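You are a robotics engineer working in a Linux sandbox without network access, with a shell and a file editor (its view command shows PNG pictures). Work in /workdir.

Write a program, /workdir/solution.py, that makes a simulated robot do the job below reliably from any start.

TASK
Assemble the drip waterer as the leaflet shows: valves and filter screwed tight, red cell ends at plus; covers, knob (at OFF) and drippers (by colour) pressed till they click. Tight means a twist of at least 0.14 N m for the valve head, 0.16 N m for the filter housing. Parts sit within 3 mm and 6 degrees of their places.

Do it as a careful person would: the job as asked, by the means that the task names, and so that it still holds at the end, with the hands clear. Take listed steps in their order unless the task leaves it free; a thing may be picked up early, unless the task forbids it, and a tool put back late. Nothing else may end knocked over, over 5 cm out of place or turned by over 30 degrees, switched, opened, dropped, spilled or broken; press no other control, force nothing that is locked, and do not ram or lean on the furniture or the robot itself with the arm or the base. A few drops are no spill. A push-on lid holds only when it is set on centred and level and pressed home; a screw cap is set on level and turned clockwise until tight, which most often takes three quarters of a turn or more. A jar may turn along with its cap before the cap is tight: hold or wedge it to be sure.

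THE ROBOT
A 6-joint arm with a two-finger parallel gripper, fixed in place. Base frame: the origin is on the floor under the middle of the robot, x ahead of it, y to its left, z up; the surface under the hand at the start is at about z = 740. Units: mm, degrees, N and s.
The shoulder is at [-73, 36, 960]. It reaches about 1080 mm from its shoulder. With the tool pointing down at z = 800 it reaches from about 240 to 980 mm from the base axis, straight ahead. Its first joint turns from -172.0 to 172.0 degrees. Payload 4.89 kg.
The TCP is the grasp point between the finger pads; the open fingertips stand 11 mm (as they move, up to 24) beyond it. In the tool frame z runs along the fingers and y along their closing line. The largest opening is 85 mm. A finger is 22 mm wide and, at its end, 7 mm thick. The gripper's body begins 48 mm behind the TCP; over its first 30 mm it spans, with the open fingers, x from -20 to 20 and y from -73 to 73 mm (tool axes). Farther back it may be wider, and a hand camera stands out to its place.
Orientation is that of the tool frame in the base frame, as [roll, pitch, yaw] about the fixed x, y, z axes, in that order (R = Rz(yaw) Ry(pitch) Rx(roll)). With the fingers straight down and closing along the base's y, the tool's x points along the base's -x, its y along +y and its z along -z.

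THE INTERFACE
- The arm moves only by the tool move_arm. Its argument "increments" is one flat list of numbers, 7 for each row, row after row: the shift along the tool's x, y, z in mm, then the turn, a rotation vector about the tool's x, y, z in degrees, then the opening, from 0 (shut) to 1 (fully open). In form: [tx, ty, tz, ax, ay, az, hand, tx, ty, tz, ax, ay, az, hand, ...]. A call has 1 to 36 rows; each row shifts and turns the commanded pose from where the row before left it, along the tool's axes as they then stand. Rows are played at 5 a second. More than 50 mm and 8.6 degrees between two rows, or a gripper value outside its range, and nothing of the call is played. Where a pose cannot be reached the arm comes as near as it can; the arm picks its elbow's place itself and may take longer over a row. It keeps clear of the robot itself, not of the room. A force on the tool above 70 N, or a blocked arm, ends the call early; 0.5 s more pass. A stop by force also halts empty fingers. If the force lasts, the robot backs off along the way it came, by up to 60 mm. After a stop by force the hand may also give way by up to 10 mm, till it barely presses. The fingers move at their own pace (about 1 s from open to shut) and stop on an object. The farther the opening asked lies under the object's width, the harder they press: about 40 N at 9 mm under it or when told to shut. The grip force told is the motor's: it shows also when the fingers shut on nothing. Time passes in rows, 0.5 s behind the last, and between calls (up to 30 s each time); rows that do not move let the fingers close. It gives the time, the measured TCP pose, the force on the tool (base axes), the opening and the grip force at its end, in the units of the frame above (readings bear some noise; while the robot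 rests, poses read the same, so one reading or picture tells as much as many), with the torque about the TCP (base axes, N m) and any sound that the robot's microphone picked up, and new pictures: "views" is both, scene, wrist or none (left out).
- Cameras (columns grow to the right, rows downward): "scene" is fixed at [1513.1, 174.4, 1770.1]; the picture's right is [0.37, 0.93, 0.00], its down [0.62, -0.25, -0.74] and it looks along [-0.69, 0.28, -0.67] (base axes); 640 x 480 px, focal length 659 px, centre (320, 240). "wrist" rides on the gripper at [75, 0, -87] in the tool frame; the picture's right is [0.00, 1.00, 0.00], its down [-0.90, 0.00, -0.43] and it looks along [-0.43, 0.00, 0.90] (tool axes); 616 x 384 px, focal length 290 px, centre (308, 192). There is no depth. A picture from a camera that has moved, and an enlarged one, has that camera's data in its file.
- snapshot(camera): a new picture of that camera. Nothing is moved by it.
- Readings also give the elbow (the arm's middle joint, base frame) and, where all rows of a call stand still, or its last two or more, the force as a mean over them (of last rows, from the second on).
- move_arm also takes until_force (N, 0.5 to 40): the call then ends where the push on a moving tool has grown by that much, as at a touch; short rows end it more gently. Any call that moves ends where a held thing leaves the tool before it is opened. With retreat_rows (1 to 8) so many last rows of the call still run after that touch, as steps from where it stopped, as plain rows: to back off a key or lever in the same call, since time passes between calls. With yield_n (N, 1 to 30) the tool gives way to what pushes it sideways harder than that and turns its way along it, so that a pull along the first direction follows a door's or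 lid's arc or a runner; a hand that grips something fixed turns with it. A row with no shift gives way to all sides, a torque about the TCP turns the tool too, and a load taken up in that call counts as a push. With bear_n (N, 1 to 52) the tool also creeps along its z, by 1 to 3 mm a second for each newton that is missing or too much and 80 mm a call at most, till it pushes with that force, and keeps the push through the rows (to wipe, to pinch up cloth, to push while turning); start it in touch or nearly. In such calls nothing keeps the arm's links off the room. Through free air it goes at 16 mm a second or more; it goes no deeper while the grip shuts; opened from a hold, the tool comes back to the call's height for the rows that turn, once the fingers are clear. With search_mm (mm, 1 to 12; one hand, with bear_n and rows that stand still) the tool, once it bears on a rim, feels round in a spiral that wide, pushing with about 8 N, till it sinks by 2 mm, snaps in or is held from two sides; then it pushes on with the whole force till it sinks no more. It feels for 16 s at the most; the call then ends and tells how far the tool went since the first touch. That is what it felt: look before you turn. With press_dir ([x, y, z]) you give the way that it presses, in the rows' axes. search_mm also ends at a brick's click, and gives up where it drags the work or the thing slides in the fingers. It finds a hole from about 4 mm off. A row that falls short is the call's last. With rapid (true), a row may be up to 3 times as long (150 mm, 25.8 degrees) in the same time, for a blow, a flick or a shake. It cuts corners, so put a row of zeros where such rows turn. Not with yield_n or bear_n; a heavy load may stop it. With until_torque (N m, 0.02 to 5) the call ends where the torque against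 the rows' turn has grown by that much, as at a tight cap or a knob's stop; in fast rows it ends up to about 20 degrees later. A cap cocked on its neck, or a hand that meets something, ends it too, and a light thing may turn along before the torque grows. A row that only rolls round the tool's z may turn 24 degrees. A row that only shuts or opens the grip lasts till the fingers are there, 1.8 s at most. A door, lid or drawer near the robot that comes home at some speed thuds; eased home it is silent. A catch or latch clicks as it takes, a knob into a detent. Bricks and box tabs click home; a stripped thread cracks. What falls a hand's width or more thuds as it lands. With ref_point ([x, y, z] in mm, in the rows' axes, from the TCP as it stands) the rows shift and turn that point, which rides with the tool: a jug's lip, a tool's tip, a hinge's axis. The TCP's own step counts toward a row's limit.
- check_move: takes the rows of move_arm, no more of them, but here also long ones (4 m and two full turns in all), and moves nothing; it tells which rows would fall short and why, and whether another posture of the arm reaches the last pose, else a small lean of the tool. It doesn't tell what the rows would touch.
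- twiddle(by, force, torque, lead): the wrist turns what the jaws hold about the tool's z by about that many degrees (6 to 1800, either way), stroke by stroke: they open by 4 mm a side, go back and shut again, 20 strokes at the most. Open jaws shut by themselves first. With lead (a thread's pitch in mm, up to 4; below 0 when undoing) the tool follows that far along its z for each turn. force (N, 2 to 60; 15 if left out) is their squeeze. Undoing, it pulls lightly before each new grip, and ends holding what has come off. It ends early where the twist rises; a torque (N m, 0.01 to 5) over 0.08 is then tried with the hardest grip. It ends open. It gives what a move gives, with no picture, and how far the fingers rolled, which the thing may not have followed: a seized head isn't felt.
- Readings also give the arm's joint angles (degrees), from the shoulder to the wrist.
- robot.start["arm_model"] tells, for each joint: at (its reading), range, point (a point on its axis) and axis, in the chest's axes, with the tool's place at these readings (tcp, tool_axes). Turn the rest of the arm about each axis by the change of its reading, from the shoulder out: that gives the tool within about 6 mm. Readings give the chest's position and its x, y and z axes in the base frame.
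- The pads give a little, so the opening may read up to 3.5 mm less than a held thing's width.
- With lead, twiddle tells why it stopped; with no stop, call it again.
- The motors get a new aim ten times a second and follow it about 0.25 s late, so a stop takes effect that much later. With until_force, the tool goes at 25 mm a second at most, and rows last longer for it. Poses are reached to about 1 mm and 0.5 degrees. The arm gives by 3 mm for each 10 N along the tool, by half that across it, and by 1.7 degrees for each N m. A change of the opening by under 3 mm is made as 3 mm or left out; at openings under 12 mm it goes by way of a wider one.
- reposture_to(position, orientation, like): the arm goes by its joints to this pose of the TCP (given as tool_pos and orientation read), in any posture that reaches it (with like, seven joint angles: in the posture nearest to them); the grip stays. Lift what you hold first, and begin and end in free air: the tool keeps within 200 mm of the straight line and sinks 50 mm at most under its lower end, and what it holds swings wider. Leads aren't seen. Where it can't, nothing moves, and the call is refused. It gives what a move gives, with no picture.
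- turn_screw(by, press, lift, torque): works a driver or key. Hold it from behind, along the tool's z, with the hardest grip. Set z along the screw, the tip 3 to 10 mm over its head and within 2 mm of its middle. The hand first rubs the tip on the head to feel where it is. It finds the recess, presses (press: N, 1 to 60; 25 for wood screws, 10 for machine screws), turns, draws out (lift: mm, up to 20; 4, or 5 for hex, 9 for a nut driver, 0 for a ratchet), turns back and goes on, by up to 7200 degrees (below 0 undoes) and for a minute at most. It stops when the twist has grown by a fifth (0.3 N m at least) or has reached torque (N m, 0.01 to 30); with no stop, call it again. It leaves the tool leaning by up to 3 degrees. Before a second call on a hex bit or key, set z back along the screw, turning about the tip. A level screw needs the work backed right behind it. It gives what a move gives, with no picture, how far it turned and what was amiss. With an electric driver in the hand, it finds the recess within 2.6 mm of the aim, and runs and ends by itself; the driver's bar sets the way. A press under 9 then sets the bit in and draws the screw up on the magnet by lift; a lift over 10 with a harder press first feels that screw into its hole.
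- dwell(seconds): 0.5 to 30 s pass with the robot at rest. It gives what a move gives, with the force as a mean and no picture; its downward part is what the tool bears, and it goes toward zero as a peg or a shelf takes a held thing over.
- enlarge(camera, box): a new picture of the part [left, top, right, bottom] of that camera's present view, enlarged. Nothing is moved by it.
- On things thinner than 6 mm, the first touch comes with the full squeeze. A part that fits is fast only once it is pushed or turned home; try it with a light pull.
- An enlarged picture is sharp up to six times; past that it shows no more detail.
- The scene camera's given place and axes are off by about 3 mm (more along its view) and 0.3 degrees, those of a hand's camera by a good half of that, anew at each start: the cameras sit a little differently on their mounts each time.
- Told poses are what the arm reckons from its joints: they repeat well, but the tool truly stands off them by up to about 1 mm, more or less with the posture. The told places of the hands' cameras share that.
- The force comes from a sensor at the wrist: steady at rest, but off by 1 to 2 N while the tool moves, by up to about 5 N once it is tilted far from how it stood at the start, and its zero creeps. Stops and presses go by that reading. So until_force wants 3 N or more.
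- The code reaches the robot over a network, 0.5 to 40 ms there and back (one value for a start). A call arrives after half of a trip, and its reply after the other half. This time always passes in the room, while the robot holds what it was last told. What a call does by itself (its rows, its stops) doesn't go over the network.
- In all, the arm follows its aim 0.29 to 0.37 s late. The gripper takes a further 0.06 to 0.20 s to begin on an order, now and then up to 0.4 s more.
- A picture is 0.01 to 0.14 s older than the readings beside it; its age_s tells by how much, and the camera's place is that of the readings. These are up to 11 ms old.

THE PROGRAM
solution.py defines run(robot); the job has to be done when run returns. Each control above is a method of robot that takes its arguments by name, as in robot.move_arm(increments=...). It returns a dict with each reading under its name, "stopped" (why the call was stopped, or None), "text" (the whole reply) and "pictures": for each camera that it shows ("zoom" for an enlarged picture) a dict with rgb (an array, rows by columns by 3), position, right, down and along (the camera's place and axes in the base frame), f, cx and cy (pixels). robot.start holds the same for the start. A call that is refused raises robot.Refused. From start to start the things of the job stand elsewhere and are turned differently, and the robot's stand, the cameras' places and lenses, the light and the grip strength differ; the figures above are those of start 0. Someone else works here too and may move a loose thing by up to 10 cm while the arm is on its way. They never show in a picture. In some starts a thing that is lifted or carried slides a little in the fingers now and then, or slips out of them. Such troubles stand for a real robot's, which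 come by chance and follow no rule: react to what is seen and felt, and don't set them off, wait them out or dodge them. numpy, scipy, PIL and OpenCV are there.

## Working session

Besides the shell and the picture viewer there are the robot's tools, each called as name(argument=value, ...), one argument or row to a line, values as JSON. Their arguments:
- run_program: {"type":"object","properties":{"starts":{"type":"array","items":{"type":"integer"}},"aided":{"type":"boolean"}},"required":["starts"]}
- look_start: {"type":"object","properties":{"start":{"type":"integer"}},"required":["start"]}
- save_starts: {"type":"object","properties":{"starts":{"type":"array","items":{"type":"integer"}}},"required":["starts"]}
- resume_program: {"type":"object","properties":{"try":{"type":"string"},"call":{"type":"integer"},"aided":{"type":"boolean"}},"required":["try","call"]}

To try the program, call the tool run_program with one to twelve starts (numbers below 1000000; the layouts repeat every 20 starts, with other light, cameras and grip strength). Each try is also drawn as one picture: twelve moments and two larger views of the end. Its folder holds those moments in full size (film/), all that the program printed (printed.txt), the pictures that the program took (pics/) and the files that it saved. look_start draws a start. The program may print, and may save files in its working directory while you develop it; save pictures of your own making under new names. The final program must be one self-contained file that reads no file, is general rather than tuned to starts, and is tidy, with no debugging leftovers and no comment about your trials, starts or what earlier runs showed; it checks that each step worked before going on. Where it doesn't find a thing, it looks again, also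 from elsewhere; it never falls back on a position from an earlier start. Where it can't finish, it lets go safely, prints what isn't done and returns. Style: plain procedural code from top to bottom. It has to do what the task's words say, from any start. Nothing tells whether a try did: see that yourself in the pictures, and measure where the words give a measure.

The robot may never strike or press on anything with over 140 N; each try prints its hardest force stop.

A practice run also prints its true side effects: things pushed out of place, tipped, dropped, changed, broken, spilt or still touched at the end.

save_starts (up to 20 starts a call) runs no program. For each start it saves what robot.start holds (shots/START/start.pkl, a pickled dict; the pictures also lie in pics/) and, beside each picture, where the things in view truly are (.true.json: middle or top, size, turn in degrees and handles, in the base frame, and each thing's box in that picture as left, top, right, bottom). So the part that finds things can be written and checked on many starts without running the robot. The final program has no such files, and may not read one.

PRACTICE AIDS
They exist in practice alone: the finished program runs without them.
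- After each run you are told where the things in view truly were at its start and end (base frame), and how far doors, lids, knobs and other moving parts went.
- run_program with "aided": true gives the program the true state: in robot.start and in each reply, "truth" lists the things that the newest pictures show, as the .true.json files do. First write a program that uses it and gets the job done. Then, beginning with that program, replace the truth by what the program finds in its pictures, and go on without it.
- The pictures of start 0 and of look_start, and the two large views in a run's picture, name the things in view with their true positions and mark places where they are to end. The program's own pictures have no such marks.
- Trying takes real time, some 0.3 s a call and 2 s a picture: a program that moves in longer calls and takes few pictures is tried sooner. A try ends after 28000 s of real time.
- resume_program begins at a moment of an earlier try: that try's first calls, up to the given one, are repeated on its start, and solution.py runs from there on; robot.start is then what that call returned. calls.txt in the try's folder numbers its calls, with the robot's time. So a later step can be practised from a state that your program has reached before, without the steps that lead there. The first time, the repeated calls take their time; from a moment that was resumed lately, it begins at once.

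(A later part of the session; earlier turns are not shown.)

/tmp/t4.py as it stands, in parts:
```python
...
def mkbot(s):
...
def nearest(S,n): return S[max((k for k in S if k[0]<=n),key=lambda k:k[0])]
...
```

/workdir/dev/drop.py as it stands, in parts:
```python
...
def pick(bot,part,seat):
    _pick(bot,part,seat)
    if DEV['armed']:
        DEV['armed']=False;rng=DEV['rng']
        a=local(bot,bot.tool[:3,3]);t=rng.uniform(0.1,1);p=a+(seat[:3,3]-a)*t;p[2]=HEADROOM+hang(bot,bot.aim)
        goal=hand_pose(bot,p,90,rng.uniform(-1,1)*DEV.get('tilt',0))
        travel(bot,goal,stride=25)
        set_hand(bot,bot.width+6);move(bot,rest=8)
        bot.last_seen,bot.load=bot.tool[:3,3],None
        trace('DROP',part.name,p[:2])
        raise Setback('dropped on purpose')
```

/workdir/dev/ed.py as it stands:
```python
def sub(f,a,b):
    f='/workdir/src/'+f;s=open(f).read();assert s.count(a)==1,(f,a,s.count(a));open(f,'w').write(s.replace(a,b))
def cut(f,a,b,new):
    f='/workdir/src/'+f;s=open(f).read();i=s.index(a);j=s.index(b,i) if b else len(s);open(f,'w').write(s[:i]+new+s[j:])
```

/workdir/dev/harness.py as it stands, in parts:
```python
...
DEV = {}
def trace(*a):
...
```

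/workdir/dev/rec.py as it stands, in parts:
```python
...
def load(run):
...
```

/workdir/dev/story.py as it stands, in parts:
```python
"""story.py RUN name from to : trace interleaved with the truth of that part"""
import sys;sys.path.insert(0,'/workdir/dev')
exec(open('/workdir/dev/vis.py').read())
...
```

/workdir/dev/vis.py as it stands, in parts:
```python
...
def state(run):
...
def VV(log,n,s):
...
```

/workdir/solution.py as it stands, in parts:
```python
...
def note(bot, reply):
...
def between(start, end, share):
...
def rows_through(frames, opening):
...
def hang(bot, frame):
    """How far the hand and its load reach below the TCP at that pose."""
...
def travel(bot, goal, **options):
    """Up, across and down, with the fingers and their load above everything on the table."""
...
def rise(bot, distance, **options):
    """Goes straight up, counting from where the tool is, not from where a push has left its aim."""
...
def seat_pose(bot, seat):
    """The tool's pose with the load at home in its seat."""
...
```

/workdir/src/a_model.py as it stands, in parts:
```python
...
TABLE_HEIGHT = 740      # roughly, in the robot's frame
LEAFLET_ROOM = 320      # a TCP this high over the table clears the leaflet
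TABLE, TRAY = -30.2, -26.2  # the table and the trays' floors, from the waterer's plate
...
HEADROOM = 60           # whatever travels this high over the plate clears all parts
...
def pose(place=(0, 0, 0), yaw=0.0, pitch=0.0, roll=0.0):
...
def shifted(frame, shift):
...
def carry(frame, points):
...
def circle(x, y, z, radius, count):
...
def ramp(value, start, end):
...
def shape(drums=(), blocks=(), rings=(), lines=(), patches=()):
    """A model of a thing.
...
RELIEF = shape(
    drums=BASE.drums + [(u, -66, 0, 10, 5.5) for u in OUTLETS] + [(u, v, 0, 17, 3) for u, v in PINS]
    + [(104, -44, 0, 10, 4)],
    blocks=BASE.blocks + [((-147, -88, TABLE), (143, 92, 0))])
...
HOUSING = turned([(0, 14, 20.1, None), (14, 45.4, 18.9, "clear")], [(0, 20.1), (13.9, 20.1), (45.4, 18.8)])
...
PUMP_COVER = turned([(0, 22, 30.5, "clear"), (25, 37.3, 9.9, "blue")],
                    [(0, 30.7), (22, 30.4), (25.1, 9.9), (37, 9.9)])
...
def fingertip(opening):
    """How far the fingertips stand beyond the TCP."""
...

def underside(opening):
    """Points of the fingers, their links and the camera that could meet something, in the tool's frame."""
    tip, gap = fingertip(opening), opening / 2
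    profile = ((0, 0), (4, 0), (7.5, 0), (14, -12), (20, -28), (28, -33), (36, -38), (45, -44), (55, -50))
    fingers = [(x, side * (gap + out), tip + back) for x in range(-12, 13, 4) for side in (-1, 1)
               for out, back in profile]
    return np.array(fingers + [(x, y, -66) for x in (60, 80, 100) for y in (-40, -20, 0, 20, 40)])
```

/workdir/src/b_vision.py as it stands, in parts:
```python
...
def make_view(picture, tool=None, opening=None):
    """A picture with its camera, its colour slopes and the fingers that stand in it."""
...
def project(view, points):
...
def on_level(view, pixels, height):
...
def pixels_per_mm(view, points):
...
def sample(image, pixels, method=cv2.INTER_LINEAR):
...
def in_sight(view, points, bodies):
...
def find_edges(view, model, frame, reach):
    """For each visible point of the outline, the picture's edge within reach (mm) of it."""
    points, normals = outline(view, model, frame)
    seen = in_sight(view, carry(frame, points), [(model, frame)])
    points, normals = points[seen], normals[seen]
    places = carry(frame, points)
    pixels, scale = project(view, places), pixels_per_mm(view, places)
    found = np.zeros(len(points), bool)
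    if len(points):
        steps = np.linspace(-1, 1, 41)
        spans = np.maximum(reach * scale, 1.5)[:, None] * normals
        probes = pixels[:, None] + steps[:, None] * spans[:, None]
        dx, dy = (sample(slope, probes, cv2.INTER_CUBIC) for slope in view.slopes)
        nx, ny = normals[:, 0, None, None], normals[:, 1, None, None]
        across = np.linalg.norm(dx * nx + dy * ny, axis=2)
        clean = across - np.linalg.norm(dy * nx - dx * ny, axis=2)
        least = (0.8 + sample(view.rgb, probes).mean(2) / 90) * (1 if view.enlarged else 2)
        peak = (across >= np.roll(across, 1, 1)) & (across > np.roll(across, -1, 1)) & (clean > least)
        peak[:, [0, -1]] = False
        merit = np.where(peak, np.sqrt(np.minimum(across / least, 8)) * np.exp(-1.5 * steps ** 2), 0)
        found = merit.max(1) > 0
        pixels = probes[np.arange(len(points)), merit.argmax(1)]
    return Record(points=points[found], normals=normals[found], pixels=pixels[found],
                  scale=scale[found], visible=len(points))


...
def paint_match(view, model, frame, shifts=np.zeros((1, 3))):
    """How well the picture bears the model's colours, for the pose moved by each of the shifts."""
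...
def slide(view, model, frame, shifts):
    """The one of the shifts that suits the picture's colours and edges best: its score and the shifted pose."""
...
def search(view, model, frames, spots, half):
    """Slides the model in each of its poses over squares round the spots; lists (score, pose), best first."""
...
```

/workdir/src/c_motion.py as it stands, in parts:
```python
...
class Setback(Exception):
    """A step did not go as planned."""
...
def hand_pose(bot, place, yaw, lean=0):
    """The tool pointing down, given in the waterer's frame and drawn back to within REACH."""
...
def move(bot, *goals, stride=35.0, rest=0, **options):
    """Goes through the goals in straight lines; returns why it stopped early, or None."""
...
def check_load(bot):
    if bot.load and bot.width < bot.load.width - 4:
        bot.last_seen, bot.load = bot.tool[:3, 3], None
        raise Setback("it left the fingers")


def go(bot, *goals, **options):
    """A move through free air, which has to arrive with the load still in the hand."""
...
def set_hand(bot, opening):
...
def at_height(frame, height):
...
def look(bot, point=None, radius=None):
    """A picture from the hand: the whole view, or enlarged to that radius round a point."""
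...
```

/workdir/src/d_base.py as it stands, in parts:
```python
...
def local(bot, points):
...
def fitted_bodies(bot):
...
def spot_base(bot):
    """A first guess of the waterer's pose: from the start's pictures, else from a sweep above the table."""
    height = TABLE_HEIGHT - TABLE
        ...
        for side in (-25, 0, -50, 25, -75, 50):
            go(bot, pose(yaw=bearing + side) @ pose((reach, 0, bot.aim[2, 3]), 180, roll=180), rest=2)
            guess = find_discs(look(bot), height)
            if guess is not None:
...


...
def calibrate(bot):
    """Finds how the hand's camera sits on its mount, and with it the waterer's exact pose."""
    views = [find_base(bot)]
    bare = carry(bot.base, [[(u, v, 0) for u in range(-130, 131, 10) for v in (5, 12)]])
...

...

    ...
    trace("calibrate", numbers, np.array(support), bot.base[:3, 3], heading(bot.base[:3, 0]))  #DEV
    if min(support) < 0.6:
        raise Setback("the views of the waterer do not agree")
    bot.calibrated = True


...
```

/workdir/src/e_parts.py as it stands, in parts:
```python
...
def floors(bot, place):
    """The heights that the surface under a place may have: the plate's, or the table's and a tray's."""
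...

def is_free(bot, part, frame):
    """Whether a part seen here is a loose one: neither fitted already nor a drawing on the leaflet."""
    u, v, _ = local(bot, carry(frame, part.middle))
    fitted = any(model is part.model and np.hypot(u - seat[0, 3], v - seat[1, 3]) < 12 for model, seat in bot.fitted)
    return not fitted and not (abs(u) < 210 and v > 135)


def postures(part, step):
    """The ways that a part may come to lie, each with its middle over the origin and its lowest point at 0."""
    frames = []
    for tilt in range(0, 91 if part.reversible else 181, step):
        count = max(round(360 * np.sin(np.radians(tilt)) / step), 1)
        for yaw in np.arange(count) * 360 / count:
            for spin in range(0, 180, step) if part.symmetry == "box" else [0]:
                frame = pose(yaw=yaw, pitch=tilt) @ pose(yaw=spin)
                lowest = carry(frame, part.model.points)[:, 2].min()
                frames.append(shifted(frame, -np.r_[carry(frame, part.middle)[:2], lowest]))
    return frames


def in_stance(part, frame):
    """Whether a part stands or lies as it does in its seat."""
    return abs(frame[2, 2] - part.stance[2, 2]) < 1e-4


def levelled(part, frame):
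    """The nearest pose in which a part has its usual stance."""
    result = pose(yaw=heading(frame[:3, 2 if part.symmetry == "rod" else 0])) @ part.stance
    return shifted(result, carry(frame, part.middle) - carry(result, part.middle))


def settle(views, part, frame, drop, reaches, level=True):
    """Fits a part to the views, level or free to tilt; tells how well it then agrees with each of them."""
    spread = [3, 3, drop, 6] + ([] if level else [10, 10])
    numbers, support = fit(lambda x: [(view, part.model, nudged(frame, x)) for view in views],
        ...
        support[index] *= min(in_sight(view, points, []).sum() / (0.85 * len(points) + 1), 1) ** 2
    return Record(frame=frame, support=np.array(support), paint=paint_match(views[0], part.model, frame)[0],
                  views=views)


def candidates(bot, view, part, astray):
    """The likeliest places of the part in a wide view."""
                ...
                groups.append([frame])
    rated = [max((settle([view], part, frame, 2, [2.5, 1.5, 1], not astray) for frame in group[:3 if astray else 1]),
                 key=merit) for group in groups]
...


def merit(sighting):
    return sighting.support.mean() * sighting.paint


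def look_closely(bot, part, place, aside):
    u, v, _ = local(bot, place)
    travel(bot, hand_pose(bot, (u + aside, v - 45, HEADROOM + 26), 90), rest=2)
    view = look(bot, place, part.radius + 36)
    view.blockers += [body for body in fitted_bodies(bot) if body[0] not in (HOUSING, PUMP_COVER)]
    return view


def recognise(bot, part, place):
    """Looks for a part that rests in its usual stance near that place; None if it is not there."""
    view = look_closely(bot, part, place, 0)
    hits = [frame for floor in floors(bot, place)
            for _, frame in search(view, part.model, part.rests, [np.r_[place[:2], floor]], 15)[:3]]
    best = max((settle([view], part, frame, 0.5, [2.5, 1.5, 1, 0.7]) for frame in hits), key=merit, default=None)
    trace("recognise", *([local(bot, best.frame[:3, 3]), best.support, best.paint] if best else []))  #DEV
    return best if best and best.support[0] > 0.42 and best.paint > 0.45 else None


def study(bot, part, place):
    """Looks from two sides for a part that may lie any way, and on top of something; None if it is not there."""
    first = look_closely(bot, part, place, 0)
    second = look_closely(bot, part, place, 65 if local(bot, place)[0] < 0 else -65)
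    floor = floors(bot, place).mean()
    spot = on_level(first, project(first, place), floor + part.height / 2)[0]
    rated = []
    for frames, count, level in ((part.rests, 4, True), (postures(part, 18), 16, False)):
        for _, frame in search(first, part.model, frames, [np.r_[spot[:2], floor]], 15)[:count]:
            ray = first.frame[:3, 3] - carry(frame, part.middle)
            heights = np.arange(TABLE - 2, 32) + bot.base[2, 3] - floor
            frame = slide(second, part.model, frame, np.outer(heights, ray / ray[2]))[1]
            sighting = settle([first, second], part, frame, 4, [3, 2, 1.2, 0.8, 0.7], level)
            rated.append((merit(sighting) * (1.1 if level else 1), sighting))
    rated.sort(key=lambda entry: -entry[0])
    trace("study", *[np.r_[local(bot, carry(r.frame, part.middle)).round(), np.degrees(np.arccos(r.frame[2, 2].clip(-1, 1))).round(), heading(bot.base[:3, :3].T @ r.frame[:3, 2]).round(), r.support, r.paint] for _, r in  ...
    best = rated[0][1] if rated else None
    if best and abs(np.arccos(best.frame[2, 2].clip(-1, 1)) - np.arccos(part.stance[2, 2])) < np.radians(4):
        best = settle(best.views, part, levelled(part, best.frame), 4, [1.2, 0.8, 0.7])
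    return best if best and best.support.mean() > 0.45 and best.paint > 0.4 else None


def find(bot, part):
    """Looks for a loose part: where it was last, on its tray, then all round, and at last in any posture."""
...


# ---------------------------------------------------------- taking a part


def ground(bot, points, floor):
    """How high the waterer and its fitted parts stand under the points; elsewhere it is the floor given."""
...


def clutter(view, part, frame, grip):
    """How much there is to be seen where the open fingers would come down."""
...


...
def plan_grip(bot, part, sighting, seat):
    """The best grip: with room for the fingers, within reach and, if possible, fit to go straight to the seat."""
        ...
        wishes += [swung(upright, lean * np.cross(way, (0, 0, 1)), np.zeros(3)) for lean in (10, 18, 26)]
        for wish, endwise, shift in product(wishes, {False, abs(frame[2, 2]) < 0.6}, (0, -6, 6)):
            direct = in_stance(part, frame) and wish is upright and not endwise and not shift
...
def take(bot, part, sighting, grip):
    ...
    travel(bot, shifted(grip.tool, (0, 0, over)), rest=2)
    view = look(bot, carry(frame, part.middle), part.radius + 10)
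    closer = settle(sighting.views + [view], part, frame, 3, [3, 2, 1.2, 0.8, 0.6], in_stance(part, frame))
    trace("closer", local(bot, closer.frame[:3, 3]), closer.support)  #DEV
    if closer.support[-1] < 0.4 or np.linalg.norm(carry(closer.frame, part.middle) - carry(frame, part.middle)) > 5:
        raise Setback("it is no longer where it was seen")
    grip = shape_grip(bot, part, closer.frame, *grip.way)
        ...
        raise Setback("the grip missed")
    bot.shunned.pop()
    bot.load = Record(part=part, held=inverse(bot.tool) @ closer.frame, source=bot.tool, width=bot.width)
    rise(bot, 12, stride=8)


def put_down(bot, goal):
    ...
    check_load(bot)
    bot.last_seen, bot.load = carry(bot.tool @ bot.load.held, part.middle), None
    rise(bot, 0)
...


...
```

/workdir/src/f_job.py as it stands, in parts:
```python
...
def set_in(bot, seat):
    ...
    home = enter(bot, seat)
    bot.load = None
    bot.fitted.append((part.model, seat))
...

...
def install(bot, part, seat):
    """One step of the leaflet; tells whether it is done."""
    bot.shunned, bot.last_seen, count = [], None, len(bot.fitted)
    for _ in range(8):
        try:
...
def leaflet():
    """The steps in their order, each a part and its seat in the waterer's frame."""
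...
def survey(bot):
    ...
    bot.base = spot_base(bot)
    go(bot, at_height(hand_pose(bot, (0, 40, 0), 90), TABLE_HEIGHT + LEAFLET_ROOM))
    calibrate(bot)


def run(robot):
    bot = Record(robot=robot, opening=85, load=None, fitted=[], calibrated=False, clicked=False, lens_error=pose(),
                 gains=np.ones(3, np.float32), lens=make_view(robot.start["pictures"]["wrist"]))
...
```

View /tmp/a.png

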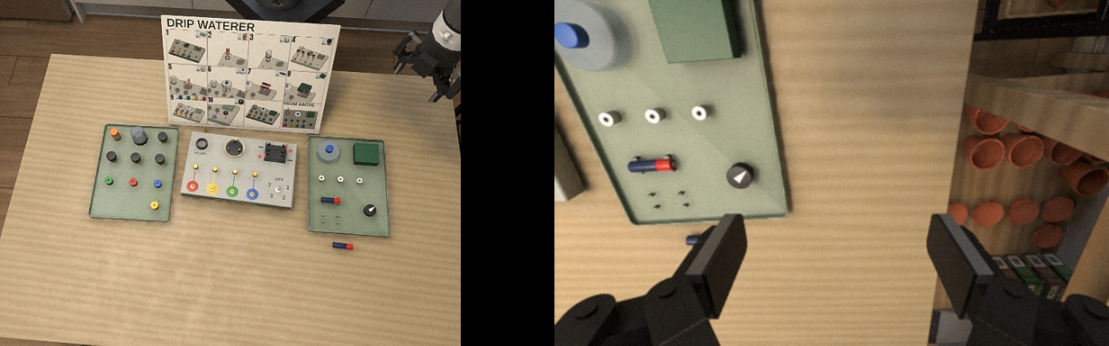

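```bash
cd /workdir && cp -r src /tmp/src_021 && python3 - <<'E'
import sys;sys.path.insert(0,'dev')
from ed import *
# glare
sub('b_vision.py','''    found = np.zeros(len(points), bool)
''','''    found = glare = np.zeros(len(points), bool)
''')
sub('b_vision.py','''        least = (0.8 + sample(view.rgb, probes).mean(2) / 90) * (1 if view.enlarged else 2)
''','''        colours = sample(view.rgb, probes)
        least = (0.8 + colours.mean(2) / 90) * (1 if view.enlarged else 2)
''')
sub('b_vision.py','''        found = merit.max(1) > 0
''','''        found = merit.max(1) > 0
        glare = ~found & (np.median(colours.mean(2), axis=1) > 235)
''')
sub('b_vision.py','visible=len(points))','visible=(~glare).sum())')
# body of the hand
cut('a_model.py','def underside',None,'''def underside(opening):
    """Points of the fingers, their links, the hand and its camera that could meet something, in the tool's frame."""
    tip, gap = fingertip(opening), opening / 2
    profile = ((0, 0), (4, 0), (7.5, 0), (14, -12), (20, -28), (28, -33), (36, -38), (45, -44), (55, -50))
    fingers = [(x, side * (gap + out), tip + back) for x in range(-12, 13, 4) for side in (-1, 1)
               for out, back in profile]
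    camera = [(x, y, -66) for x in (60, 80, 100) for y in (-40, -20, 0, 20, 40)]
    return np.vstack([fingers, camera, circle(0, 0, -85, 42, 12), circle(0, 0, -190, 60, 12)])
''')
sub('d_base.py','''180, roll=180), rest=2)
''','''180, roll=180), until_force=15)
''')
cut('e_parts.py','def is_free','def postures','''def is_free(bot, part, frame):
    """Whether a part seen here is a loose one: in the working area, not fitted and no drawing on the leaflet."""
    u, v, _ = local(bot, carry(frame, part.middle))
    fitted = any(model is part.model and np.hypot(u - seat[0, 3], v - seat[1, 3]) < 12 for model, seat in bot.fitted)
    return not fitted and abs(u) < 470 and -290 < v < (165 if abs(u) < 230 else 250)


def ground(bot, points, floor):
    """How high the waterer, its fitted parts and the leaflet stand under the points; elsewhere the floor given."""
    places = local(bot, points)
    u, v = abs(places[:, 0]), places[:, 1]
    heights = floor + np.where(u < 235, np.clip((v - 135 + 0.12 * u) / 0.54, 0, LEAFLET_ROOM - 40), 0)
    for model, seat in [(RELIEF, pose())] + bot.fitted:
        if seat[2, 2] < 0.5:
            model, seat = shape(blocks=[((-25, -7, 0), (25, 7, 7))]), pose(seat[:3, 3])
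        flat, base = places[:, :2] - seat[:2, 3], bot.base[2, 3] + seat[2, 3]
        for x, y, _, top, radius in model.drums:
            heights = np.where(np.hypot(*(flat - (x, y)).T) < radius + 1, np.maximum(heights, base + top), heights)
        for low, high in model.blocks:
            over = ((flat > low[:2] - 1) & (flat < high[:2] + 1)).all(1)
            heights = np.where(over, np.maximum(heights, base + high[2]), heights)
    return heights


def credibility(bot, part, frame):
    """How well a part could rest so (0 to 1): not sunk into the table or the plate, nor afloat above everything."""
    points = carry(frame, part.model.points)
    u, v, z = local(bot, points).T
    sunk = np.maximum(np.min([145 - abs(u + 2), 90 - abs(v - 2), -z], axis=0), TABLE - z).max()
    afloat = (points[:, 2] - ground(bot, points, bot.base[2, 3] + TRAY)).min()
    return ramp(sunk, 5, 2) * (1 - 0.3 * ramp(afloat, 3, 14))


''')
s=open('src/e_parts.py').read();i=s.rindex('def ground(');j=s.index('def clutter(');open('src/e_parts.py','w').write(s[:i]+s[j:])
sub('e_parts.py','def settle(views, part, frame, drop, reaches, level=True):','def settle(bot, views, part, frame, drop, reaches, level=True):')
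sub('e_parts.py','''    return Record(frame=frame, support=np.array(support), paint=paint_match(views[0], part.model, frame)[0],
                  views=views)
''','''    return Record(frame=frame, views=views, support=np.array(support) * credibility(bot, part, frame),
                  paint=paint_match(views[0], part.model, frame)[0])
''')
s=open('src/e_parts.py').read()
s=s.replace('settle([view]','settle(bot, [view]').replace('settle([first','settle(bot, [first').replace('settle(best.views','settle(bot, best.views').replace('settle(sighting.views','settle(bot, sighting.views')
open('src/e_parts.py','w').write(s)
sub('e_parts.py','hand_pose(bot, (u + aside, v - 45, HEADROOM + 26), 90)','hand_pose(bot, (u + aside, min(v - 45, 60 if abs(u) < 340 else 150), HEADROOM + 26), 90)')
sub('e_parts.py','''    second = look_closely(bot, part, place, 65 if local(bot, place)[0] < 0 else -65)
''','''    u = local(bot, place)[0]
    second = look_closely(bot, part, place, np.copysign(65, u if 145 < abs(u) < 260 else -u))
''')
sub('e_parts.py','''            heights = np.arange(TABLE - 2, 32) + bot.base[2, 3] - floor
            frame = slide(second, part.model, frame, np.outer(heights, ray / ray[2]))[1]
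''','''            shifts = np.outer(np.arange(TABLE - 2, 32) + bot.base[2, 3] - floor, ray / ray[2])
            shifts = shifts[[credibility(bot, part, shifted(frame, shift)) > 0 for shift in shifts]]
            frame = slide(second, part.model, frame, shifts)[1]
''')
sub('e_parts.py','(0, -6, 6)):','(0, -5, 5, -9, 9)):')
E
cat > /tmp/t6.py <<'E'
exec(open('/tmp/t4.py').read().split("if __name__")[0])
DEV['echo']=0
import re
NM={'filter screen':'screen','filter housing':'housing','valve head':'valve','pump roller':'roller','pump cover':'pump cover','cell':'r cell','cell cover':'cell cover','knob':'knob'}
def cases():
    out=[]
    for run in sorted(glob.glob('/workdir/runs/021_start5[3-7]')):
        run=run.split('/')[-1];name=None;seen=[]
        for l in open(f'/workdir/runs/{run}/trace.txt'):
            if ' == ' in l: name=' '.join(l.split()[2:-1]);seen=[]
            if ' study [' in l:
                x=np.array([float(t) for t in re.findall(r'-?\d+\.?\d*',l.split('study')[1].split(']')[0])])
                if any(np.linalg.norm(x[:2]-y[:2])<14 for y in seen) or len(seen)>5: continue
                seen.append(x);out.append((run,name,int(l.split()[0]),x))
    return out
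def one(c):
    global look_closely
    run,name,n,x=c
    if run not in C: C.clear();C[run]=load(run)[1],state(run)
    log,S=C[run];s=dict(nearest(S,n));s['width']=85
    bot=mkbot(s);part=P[name]
    vs=[VV(log,n-2,s),VV(log,n,s)];v0=vs[0]
    for v in vs: v.blockers+=[b for b in fitted_bodies(bot) if b[0] not in (HOUSING,PUMP_COVER)]
    look_closely=lambda *a: vs.pop(0)
    pl=carry(bot.base,x[:3]);t=time.time()
    DEV['log']=[];r=study(bot,part,pl)
    tr=None
    for m in list(range(n,n+12))+list(range(n,n-60,-1)):
        for t_ in log[min(m,len(log))-1][2].get('truth',[]):
            if NM.get(name,'dripper') in t_['name'] and np.linalg.norm(np.array(t_['centre'])[:2]-pl[:2])<22 and tr is None: tr=np.r_[local(bot,t_['centre']).round(),t_['tilt']].astype(int).tolist()
    f=lambda a:' '.join('%g'%round(b,2) for b in a)
    new='-' if r is None else f(np.r_[local(bot,carry(r.frame,part.middle)).round(),np.degrees(np.arccos(r.frame[2,2].clip(-1,1))).round(),r.support,r.paint])
    return f"{run[-2:]} {n} {name[-7:]}: {new} | {tr}"
C={}
if __name__=='__main__':
    from multiprocessing import Pool
    cs=cases();print(len(cs))
    with Pool(2) as p: res=p.map(one,cs,chunksize=8)
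    pickle.dump(res,open('/tmp/res.pkl','wb'))
    print(sum(r.endswith('- | None') for r in res),'rejected');print('\n'.join(r for r in res if not r.endswith('- | None')))
E
time OMP_NUM_THREADS=1 timeout 570 python3 /tmp/t6.py
```

```text
113
36 rejected
53 155 ve head: -62 -64 20 71 0.51 0.58 0.5 | None
53 165 ve head: -216 60 -14 0 0.84 0.79 0.89 | [-215, 60, -12, 0]
53 392  roller: 103 -43 6 12 0.9 0.35 0.67 | None
53 1412 cell: 141 -15 7 90 0.9 0.89 0.79 | [141, -15, 7, 0]
53 1467 cell: 48 -3 6 90 0.89 0.89 0.79 | [48, -3, 7, 35]
53 1485 cell: 95 -9 6 90 0.86 0.95 0.6 | [95, -9, 7, 75]
53 1616 dripper: -251 -41 -17 135 0.94 0.88 0.95 | [-250, -40, -17, 135]
53 1634 dripper: 104 -4 9 93 0.69 0.75 0.84 | [95, -4, 10, 86]
53 1653 dripper: 89 -4 9 92 0.84 0.87 0.78 | [89, -4, 10, 90]
54 73 housing: -24 61 27 17 0.72 0.33 0.96 | None
54 168 ve head: -222 54 -13 0 0.84 0.83 0.93 | [-221, 55, -12, 0]
54 362  roller: 87 28 12 78 0.83 0.37 0.99 | [86, 29, 7, 94]
54 433 p cover: 151 127 -7 142 0.84 0.84 0.71 | None
54 451 p cover: 99 5 31 89 0.8 0.72 0.7 | None
54 835 dripper: -138 -37 9 0 0.9 0.91 0.85 | [-137, -36, 11, 0]
55 413 housing: -314 70 -6 92 0.76 0.76 0.91 | [-313, 70, -6, 93]
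55 431 housing: 105 -7 23 0 0.61 0.69 1 | [106, -7, 24, 0]
55 577  roller: 125 32 6 0 0.96 0.89 1 | [125, 33, 7, 0]
55 595  roller: 95 -4 7 0 0.93 0.82 1 | [96, -4, 7, 0]
55 661  roller: 224 12 -19 0 0.85 0.94 1 | [224, 13, -19, 0]
55 731 cell: 162 -20 -23 90 0.89 0.84 0.64 | [162, -20, -23, 157]
55 735 cell: 281 -162 -24 90 0.85 0.96 0.65 | [282, -161, -23, 0]
55 832 l cover: 272 10 -14 0 0.95 0.95 0.71 | None
55 1220 dripper: -196 8 -17 86 0.83 0.85 0.91 | [-195, 9, -16, 86]
55 1241 dripper: 96 -5 10 0 0.92 0.89 0.85 | [97, -4, 11, 0]
55 1316 dripper: -89 -70 11 12 0.72 0.7 0.98 | [-90, -70, 11, 0]
55 1334 dripper: 89 -6 10 0 0.92 0.82 0.62 | [89, -5, 11, 0]
55 1375 dripper: 105 -2 9 90 0.81 0.88 0.85 | [105, -2, 10, 90]
56 176 ve head: -31 17 17 163 0.82 0.9 0.84 | [-32, 17, 18, 164]
56 194 ve head: -115 -15 14 12 0.67 0.58 0.97 | [-117, -14, 15, 0]
56 198 ve head: 334 -113 -14 14 0.67 0.4 0.89 | None
56 217 ve head: - | [97, -2, 13, 90]
56 762  roller: 269 -28 -19 0 0.91 0.97 1 | [269, -28, -19, 0]
56 802  roller: 273 -16 -20 0 0.89 0.97 1 | [273, -16, -19, 0]
56 909  roller: - | [100, -6, 28, 79]
56 926  roller: -24 72 10 0 1 0.97 1 | [-24, 72, 10, 0]
56 946  roller: -21 75 11 29 0.49 0.54 1 | [-24, 72, 10, 0]
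56 954  roller: -39 45 10 13 0.86 0.66 1 | [-39, 47, 10, 0]
56 978 p cover: 109 45 25 13 0.95 0.96 0.98 | None
56 996 p cover: 95 -4 31 27 0.95 0.93 0.99 | None
56 1153 cell: 235 -134 -20 90 0.91 0.98 0.78 | [235, -133, -19, 0]
56 1448 cell: 153 -32 -22 90 0.88 0.49 0.8 | [154, -32, -23, 1]
56 1466 cell: 102 21 7 90 0.9 0.91 0.7 | [101, 21, 7, 162]
56 1562 l cover: 348 44 -14 0 0.91 0.98 0.61 | None
56 1737 dripper: -95 -49 9 92 0.68 0.83 0.63 | [-88, -45, 10, 86]
56 1811 dripper: 97 -2 14 131 0.92 0.76 0.91 | [97, 6, 20, 58]
56 1852 dripper: -301 -31 -17 86 0.8 0.95 0.83 | [-301, -31, -16, 86]
56 1870 dripper: 129 -3 9 90 0.89 0.96 0.84 | [129, -3, 10, 90]
56 1977 dripper: -87 -65 10 0 0.97 0.99 0.61 | [-87, -64, 11, 0]
56 1995 dripper: 110 -10 24 109 0.65 0.69 0.9 | [97, 3, 12, 73]
56 2146 knob: 65 -42 14 89 0.75 0.7 0.96 | None
56 2166 knob: 95 -5 27 0 0.68 0.64 0.8 | None
57 72 housing: -270 79 -7 92 0.67 0.72 0.82 | [-269, 79, -5, 92]
57 108 housing: - | [95, -20, 21, 93]
57 126 housing: -23 66 23 93 0.65 0.38 0.83 | None
57 217 ve head: -216 16 -13 87 0.89 0.77 0.88 | [-216, 16, -12, 90]
57 238 ve head: 100 -8 52 4 0.56 0.62 0.95 | [100, -9, 53, 4]
57 256 ve head: 75 64 17 106 0.84 0.85 0.9 | [76, 64, 19, 106]
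57 467  roller: 25 11 6 82 0.78 0.81 0.92 | [26, 11, 7, 90]
57 489  roller: 70 -42 6 90 0.91 0.85 0.96 | [70, -43, 7, 90]
57 508  roller: 113 -110 -24 14 0.47 0.57 0.9 | [115, -108, -23, 90]
57 522  roller: 265 -20 -19 0 0.91 0.94 1 | [266, -20, -18, 0]
57 580  roller: 70 -58 6 0 0.94 0.92 1 | [70, -58, 8, 180]
57 676 cell: 231 -126 -20 90 0.88 0.96 0.74 | [231, -126, -18, 0]
57 700 cell: 237 -73 -20 90 0.89 0.97 0.75 | [237, -73, -18, 68]
57 785 cell: 90 -37 6 90 0.82 0.78 0.57 | [90, -38, 8, 119]
57 823 cell: 86 -20 6 90 0.92 0.98 0.62 | [86, -20, 8, 6]
57 917 cell: 76 -30 7 90 0.9 0.86 0.84 | [77, -29, 8, 74]
57 946 l cover: 211 39 -11 170 0.88 0.8 0.98 | None
57 973 l cover: 154 -42 1 129 0.6 0.53 1 | None
57 991 l cover: 179 -24 -3 160 0.76 0.65 1 | None
57 1012 l cover: 92 -24 28 142 0.73 0.67 0.97 | None
57 1083 dripper: -354 -83 -16 0 0.94 0.88 0.95 | [-354, -83, -14, 0]
57 1159 dripper: -288 -104 -16 0 0.95 0.83 0.96 | [-289, -104, -14, 0]
57 1192 dripper: - | [-313, -50, -19, 90]
57 1211 dripper: 111 -28 19 141 0.85 0.79 1 | [111, -28, 20, 140]
57 1710 knob: -112 56 11 161 0.76 0.62 1 | None
real	2m2.147s
user	3m29.201s
sys	0m2.036s
```

```bash
cd /workdir && cat > /tmp/t7.py <<'E'
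exec(open('/tmp/t6.py').read().split("def cases")[0])
C={}
KNOWN={('53',473):(76,60),('54',425):(151,127),('55',824):(272,10),('56',970):(109,45),('57',938):(211,39),('57',1676):(230,-9)}
def cases():
    out=[]
    for run in sorted(glob.glob('/workdir/runs/021_start5[3-7]')):
        run=run.split('/')[-1];name=None
        for l in open(f'/workdir/runs/{run}/trace.txt'):
            if ' == ' in l: name=' '.join(l.split()[2:-1])
            if ' DROP ' in l: out.append((run,name,int(l.split()[0])))
    return out
def one(c):
    run,name,n=c
    if run not in C: C.clear();C[run]=load(run)[1],state(run)
    log,S=C[run];s=dict(nearest(S,n));s['width']=85;bot=mkbot(s);part=P[name]
    B=s['base'];key=NM.get(name,'dripper')
    before=[np.array(t['centre']) for m in range(1,n-2) for t in log[m-1][2].get('truth',[]) if key in t['name']]+[np.array(t['centre']) for t in load(run)[0]['truth'] if key in t['name']]
    new=[t for m in range(n,min(n+60,len(log))) for t in log[m-1][2].get('truth',[]) if key in t['name'] and t['centre'][2]<800 and all(np.linalg.norm(t['centre']-b)>4 for b in before)]
    tr=carry(B,list(KNOWN[run[-2:],n])+[0]) if (run[-2:],n) in KNOWN else (np.array(new[0]['centre']) if new else None)
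    if tr is None: return f'{run[-2:]} {n} {name} unknown'
    v=VV(log,n+4,s);t=time.time();pl=candidates(bot,v,part,True)
    rank=[i for i,p in enumerate(pl) if np.linalg.norm((p-tr)[:2])<16]
    g=[i for i,gr in enumerate(DEV['groups']) if np.linalg.norm((carry(gr[0],part.middle)-tr)[:2])<16]
    return f"{run[-2:]} {n} {name[-7:]} {local(bot,tr).round().astype(int).tolist()} vis{int(in_sight(v,tr[None],[])[0])} g{g[:1]} r{rank[:1]}/{len(pl)} {time.time()-t:.0f}s"
if __name__=='__main__':
    from multiprocessing import Pool
    with Pool(2) as p: print(' | '.join(p.map(one,cases(),chunksize=4)))
E
python3 - <<'E'
import sys;sys.path.insert(0,'/workdir/dev')
from ed import *
sub('e_parts.py','''    rated = [max((settle(bot, [view], part, frame, 2,''','''    DEV["groups"] = groups  #DEV
    rated = [max((settle(bot, [view], part, frame, 2,''')
E
time OMP_NUM_THREADS=1 timeout 570 python3 /tmp/t7.py
```

```text
53 60 housing [-108, 124, -6] vis1 g[] r[]/5 14s | 53 143 ve head [-166, 14, -16] vis1 g[] r[]/5 8s | 53 384  roller [96, 110, -24] vis0 g[] r[]/5 4s | 53 473 p cover [76, 60, 0] vis1 g[] r[]/2 14s | 53 1404 cell [141, -15, 7] vis1 g[8] r[]/1 9s | 53 1459 cell [48, -3, 7] vis1 g[5] r[0]/2 9s | 53 1608 dripper [-250, -40, -17] vis1 g[0] r[0]/3 4s | 54 65 housing [-196, 96, -2] vis1 g[] r[]/5 13s | 54 160 ve head [-255, -9, -12] vis1 g[6] r[2]/4 8s | 54 354  roller [86, 29, 7] vis1 g[1] r[1]/5 4s | 54 425 p cover [151, 127, 0] vis1 g[0] r[0]/5 14s | 54 827 dripper [-137, -36, 11] vis1 g[0] r[1]/2 4s | 55 30  screen [-312, 282, -19] vis0 g[] r[]/0 4s | 55 405 housing [-313, 70, -6] vis1 g[5] r[1]/4 11s | 55 569  roller [125, 33, 7] vis1 g[2] r[0]/5 4s | 55 653  roller [224, 13, -19] vis1 g[0] r[3]/5 4s | 55 723 cell [162, -20, -23] vis1 g[] r[]/3 9s | 55 824 l cover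 [272, 10, 0] vis1 g[0] r[0]/5 12s | 55 1208 dripper [-195, 9, -16] vis1 g[3] r[0]/2 4s | 55 1308 dripper [-90, -70, 11] vis1 g[0] r[0]/2 4s | 56 168 ve head [-32, 17, 18] vis1 g[3] r[0]/2 8s | 56 754  roller [155, -54, -24] vis1 g[] r[]/5 4s | 56 794  roller [273, -16, -19] vis1 g[0] r[0]/5 4s | 56 918  roller [-25, 142, -23] vis0 g[] r[]/5 5s | 56 970 p cover [109, 45, 0] vis1 g[0] r[0]/5 14s | 56 1139 cell [93, 66, 11] vis1 g[] r[]/1 9s | 56 1440 cell [154, -32, -23] vis1 g[5] r[0]/1 9s | 56 1729 dripper [-88, -45, 10] vis1 g[3] r[0]/4 4s | 56 1844 dripper [-301, -31, -16] vis1 g[1] r[0]/3 4s | 56 1969 dripper [-87, -64, 11] vis1 g[0] r[0]/4 4s | 57 64 housing [-269, 79, -5] vis1 g[2] r[0]/5 10s | 57 209 ve head [-216, 16, -12] vis1 g[] r[]/5 8s | 57 459  roller [26, 11, 7] vis1 g[] r[]/5 5s | 57 572  roller [70, -58, 8] vis1 g[0] r[0]/5 3s | 57 938 l cover [211, 39, 0] vis1 g[0] r[0]/5 11s | 57 1067 dripper [-354, -83, -14] vis1 g[0] r[0]/3 4s | 57 1151 dripper [-289, -104, -14] vis1 g[0] r[0]/2 4s | 57 1676 knob [230, -9, 0] vis1 g[4] r[0]/5 8s
real	2m40.067s
user	5m9.595s
sys	0m0.577s
```

```bash
cd /workdir && python3 - <<'E'
import sys;sys.path.insert(0,'dev')
from ed import *
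cut('e_parts.py','def candidates(','def look_closely','''def merit(sighting):
    return sighting.support.mean() * sighting.paint


def look_around(bot, u, v):
    """A wide view from above that place."""
    move(bot, at_height(bot.aim, max(bot.aim[2, 3], bot.base[2, 3] + HEADROOM + 25)),
         hand_pose(bot, (u, v, 175), 90), rest=2)
    return look(bot)


def candidates(bot, view, part, frames):
    """The likeliest sightings in a wide view of a part that has one of those poses."""
    under = on_level(view, view.centre, bot.base[2, 3] + TRAY)[0]
    spots = np.array([under + (x, y, 0) for x in range(-270, 271, 45) for y in range(-270, 271, 45)])
    spots[:, 2] = [floors(bot, spot).mean() for spot in spots]
    rays = spots - view.frame[:3, 3]
    steep = np.linalg.norm(rays[:, :2], axis=1) < -1.2 * rays[:, 2]
    inside = (abs(project(view, spots) - view.size / 2) < view.size / 2 + 25).all(1)
    sightings = []
    for score, frame in search(view, part.model, frames, spots[steep & inside], 22.5):
        if score < 0.1 or len(sightings) == 12:
            break
        if is_free(bot, part, frame) and not near(carry(frame, part.middle), [other.place for other in sightings]):
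            sightings.append(settle(bot, [view], part, frame, 2, [2.5, 1.5, 1], in_stance(part, frame)))
    sightings.sort(key=merit, reverse=True)
    trace("candidates", *[np.r_[local(bot, r.place).round(), r.support, r.paint] for r in sightings[:6]])  #DEV
    return [sighting for sighting in sightings if sighting.support[0] > 0.25 and merit(sighting) > 0.14]


def changes(bot, part, before, after):
    """The places where two pictures from the same spot differ, the most striking first."""
    kernel = np.ones((5, 5), np.uint8)
    difference = np.maximum(after.rgb - cv2.dilate(before.rgb, kernel), cv2.erode(before.rgb, kernel) - after.rgb)
    size = part.radius * pixels_per_mm(after, bot.base[:3, 3])
    heat = cv2.GaussianBlur(ramp(difference.max(2), 6, 30), (0, 0), 0.5 * size)
    places = []
    for _ in range(8):
        _, peak, _, pixel = cv2.minMaxLoc(heat)
        cv2.circle(heat, pixel, int(1.8 * size), 0, -1)
        place = on_level(after, np.add(pixel, 0.5), bot.base[2, 3])[0]
        place = on_level(after, np.add(pixel, 0.5), floors(bot, place).mean() + part.width / 2)[0]
        if peak > 0.04 and is_free(bot, part, pose(place - part.middle)):
            places.append(place)
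            trace("change", local(bot, place).round(), peak)  #DEV
    return places[:4]


''')
sub('e_parts.py','def is_free(','''def near(place, others):
    """How many of the others lie at that place."""
    return sum(np.linalg.norm((place - other)[:2]) < 12 for other in others)


def is_free(''')
sub('e_parts.py','''    return Record(frame=frame, views=views, support=np.array(support) * credibility(bot, part, frame),
                  paint=paint_match(views[0], part.model, frame)[0])
''','''    return Record(frame=frame, place=carry(frame, part.middle), paint=paint_match(views[0], part.model, frame)[0],
                  support=np.array(support) * credibility(bot, part, frame), views=views)
''')
sub('e_parts.py','[np.r_[spot[:2], floor]], 15)[:count]','[np.r_[spot[:2], floor]], 21)[:count]')
cut('e_parts.py','def find(bot, part):','# ---------------------------------------------------------- taking','''def examine(bot, part, places):
    """Studies the places till the part is plainly at one of them; else gives the likeliest sighting, or None."""
    sightings, visited = [], []
    for place in places:
        sighting = None if near(place, visited) else study(bot, part, place)
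        visited.append(place)
        if sighting and is_free(bot, part, sighting.frame):
            if sighting.support.min() > 0.66:
                return sighting
            if near(sighting.place, bot.doubted) < 2:
                sightings.append(sighting)
    best = max(sightings, key=merit, default=None)
    if best:
        bot.doubted.append(best.place)
    return best


def overview(bot, part):
    """Pictures from both cameras with the hand over the part's tray, always from the same spot."""
    view = look_around(bot, 250 * part.side, 60)
    return [view, make_view(bot.robot.snapshot(camera="scene")["pictures"]["scene"])]


def find(bot, part):
    """Looks for a loose part: first for one that was let go, then on its tray, all round, and in any posture."""
    set_hand(bot, 85)
    if bot.set_down is not None:
        sighting = examine(bot, part, [bot.set_down])
        if sighting:
            return sighting
    views = overview(bot, part)
    if bot.before:
        sighting = examine(bot, part, [place for pair in zip(bot.before, views) for place in changes(bot, part, *pair)])
        if sighting:
            return sighting
    bot.before = bot.before or views
    own, other = 285 * part.side, -285 * part.side
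    stations = [(own, -90), (0, 40), (0, -110), (other, 60), (other, -90), (1.4 * own, 50), (1.4 * own, -90)]
    views = views[:1]
    while True:
        for candidate in candidates(bot, views[-1], part, part.rests)[:3]:
            sighting = recognise(bot, part, candidate.place)
            if sighting and is_free(bot, part, sighting.frame):
                return sighting
        if not stations:
            break
        views.append(look_around(bot, *stations.pop(0)))
    frames = part.rests[::3] + postures(part, 45 if part.symmetry == "box" else 30)
    leads = sorted((lead for view in views for lead in candidates(bot, view, part, frames)), key=merit, reverse=True)
    sighting = examine(bot, part, [lead.place for lead in leads[:16]])
    if not sighting:
        raise Setback("it is nowhere in sight")
    return sighting


''')
sub('e_parts.py','''    if closer.support[-1] < 0.4 or np.linalg.norm(carry(closer.frame, part.middle) - carry(frame, part.middle)) > 5:
''','''    if closer.support[-1] < 0.4 or np.linalg.norm(closer.place - sighting.place) > 5:
''')
sub('e_parts.py','view = look(bot, carry(frame, part.middle), part.radius + 10)','view = look(bot, sighting.place, part.radius + 10)')
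sub('e_parts.py','bot.last_seen, bot.load = carry(bot.tool @ bot.load.held, part.middle), None','bot.set_down, bot.load = carry(bot.tool @ bot.load.held, part.middle), None')
sub('e_parts.py','''    bot.shunned.pop()
''','''    bot.shunned, bot.set_down = [], None
''')
sub('c_motion.py','bot.last_seen, bot.load = bot.tool[:3, 3], None','bot.load = None')
sub('f_job.py','''    bot.shunned, bot.last_seen, count = [], None, len(bot.fitted)
''','''    bot.shunned, bot.doubted, bot.before, bot.set_down = [], [], None, None
    count = len(bot.fitted)
''')
sub('f_job.py','''    go(bot, at_height(hand_pose(bot, (0, 40, 0), 90), TABLE_HEIGHT + LEAFLET_ROOM))
    calibrate(bot)
''','''    go(bot, at_height(hand_pose(bot, (0, 40, 0), 90), TABLE_HEIGHT + LEAFLET_ROOM))
    for _ in range(3):
        if calibrate(bot):
            return
    raise Setback("the views of the waterer do not agree")
''')
sub('d_base.py','''    if min(support) < 0.6:
        raise Setback("the views of the waterer do not agree")
    bot.calibrated = True
''','''    bot.calibrated = min(support) > 0.55
    return bot.calibrated
''')
sub('d_base.py','''and with it the waterer's exact pose."""
''','''and with it the waterer's exact pose; tells whether it did."""
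    bot.lens_error, bot.opening = pose(), 85
''')
s=open('dev/drop.py').read().replace("bot.last_seen,bot.load=bot.tool[:3,3],None","bot.load=None");open('dev/drop.py','w').write(s)
E
cat > /tmp/t8.py <<'E'
exec(open('/tmp/t6.py').read().split("def one")[0])
C={}
def one(c):
    global look_closely
    run,name,n,x=c
    if run not in C: C.clear();C[run]=load(run)[1],state(run)
    log,S=C[run];s=dict(nearest(S,n));s['width']=85
    bot=mkbot(s);part=P[name]
    vs=[VV(log,n-2,s),VV(log,n,s)]
    for v in vs: v.blockers+=[b for b in fitted_bodies(bot) if b[0] not in (HOUSING,PUMP_COVER)]
    look_closely=lambda *a: vs.pop(0)
    r=study(bot,part,carry(bot.base,x[:3]))
    if r is None or not is_free(bot,part,r.frame): return
    f=lambda a:' '.join('%g'%round(b,1) for b in a);t=time.time()
    try: g=plan_grip(bot,part,r,[q for p,q in steps if p is part][0]);o='ok' if g.depth>2 else 'shallow %.1f'%g.depth
    except Setback: o='NONE'
    return o,f"{run[-2:]} {n} {name[-7:]}: {f(np.r_[local(bot,r.place).round(),np.degrees(np.arccos(r.frame[2,2].clip(-1,1))).round(),r.support])} {o} {time.time()-t:.0f}s"
if __name__=='__main__':
    from multiprocessing import Pool
    with Pool(2) as p: res=[r for r in p.map(one,cases(),chunksize=8) if r]
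    print(len(res));print('\n'.join(r[1] for r in res if r[0]!='ok'))
E
time OMP_NUM_THREADS=1 timeout 575 python3 /tmp/t8.py
```

```text
70
54 362  roller: 87 28 12 78 0.8 0.4 NONE 1s
56 1466 cell: 102 21 7 90 0.9 0.9 NONE 1s
56 1737 dripper: -95 -49 9 92 0.7 0.8 NONE 1s
57 256 ve head: 75 64 17 106 0.8 0.9 NONE 1s
57 917 cell: 76 -30 7 90 0.9 0.9 shallow 1.1 1s
57 1012 l cover: 92 -24 28 142 0.7 0.7 NONE 0s
57 1710 knob: -112 56 11 161 0.8 0.6 NONE 0s
real	3m13.245s
user	5m17.229s
sys	0m7.:00s
```

```bash
cd /workdir && cat > dev/drop.py <<'E'
# forced drops: after the first direct pick of chosen steps let the part fall somewhere along its way
import zlib
_pick=pick;_install=install
def print(*a): pass
def install(bot,part,seat):
    DEV.setdefault('rng',np.random.default_rng(zlib.crc32(bot.lens.rgb.tobytes()) if hasattr(bot.lens,'rgb') else DEV.get('seed',0)))
    DEV['armed']=DEV['rng'].random()<DEV.get('p',1) and not (hasattr(bot.lens,'rgb') and np.median(bot.lens.rgb)>230)
    ok=_install(bot,part,seat);trace('RESULT',part.name,ok)
    DEV['fails']=DEV.get('fails',0)+(not ok)
    return DEV['fails']<DEV.get('lives',2)
def pick(bot,part,seat):
    _pick(bot,part,seat)
    if DEV['armed']:
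        DEV['armed']=False;rng=DEV['rng'];mode=rng.random()
        end=shifted(seat_pose(bot,seat),(0,0,part.clearance+10))
        if mode<0.1: rise(bot,rng.uniform(5,50));set_hand(bot,bot.width+6)
        elif mode<0.25: travel(bot,end,stride=25);set_hand(bot,bot.width+6)
        else:
            h=bot.base[2,3]+HEADROOM+hang(bot,bot.aim);a=at_height(bot.aim,h);b=at_height(end,h)
            go(bot,a,stride=25);n=max(int(np.linalg.norm(a[:3,3]-b[:3,3])/25),2);k=rng.integers(0,n-1)
            fr=[bot.aim]+[between(a,b,(i+1)/n) for i in range(min(n,k+4))]
            try:
                rows=rows_through(fr[:k+1],0)+rows_through(fr[k:],bot.width+14)
                note(bot,bot.robot.move_arm(increments=rows))
            except bot.robot.Refused: set_hand(bot,bot.width+6)
            bot.aim=fr[-1] if not bot.reply['stopped'] else bot.tool;bot.opening=bot.width
        bot.load=None;move(bot,rest=6)
        trace('DROP',part.name,local(bot,bot.tool[:3,3]).round())
        raise Setback('dropped on purpose')
E
cat > dev/drops.sh <<'E'
#!/bin/bash
for d in /workdir/runs/$1; do echo -n "## $(basename $d): "; grep "DROP\|RESULT\|TROUBLE" $d/trace.txt | awk '/DROP/{d=$1" "$3 substr($4,1,3);t=0;next} /TROUBLE/{t++} /RESULT/{ if(d!="" || $NF=="False") printf "%s-%s:%s(%d) ", (d==""?"- "$3:d), $1, ($NF=="True"?"ok":"FAIL"), t-1; d=""}'; echo; done
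E
chmod +x dev/drops.sh; python3 dev/build.py "{'script':'dev/drop.py','p':0.45}" && python3 -m py_compile solution.py && python3 -m pyflakes solution.py 2>/dev/null | head
```

```text
(no output)
```

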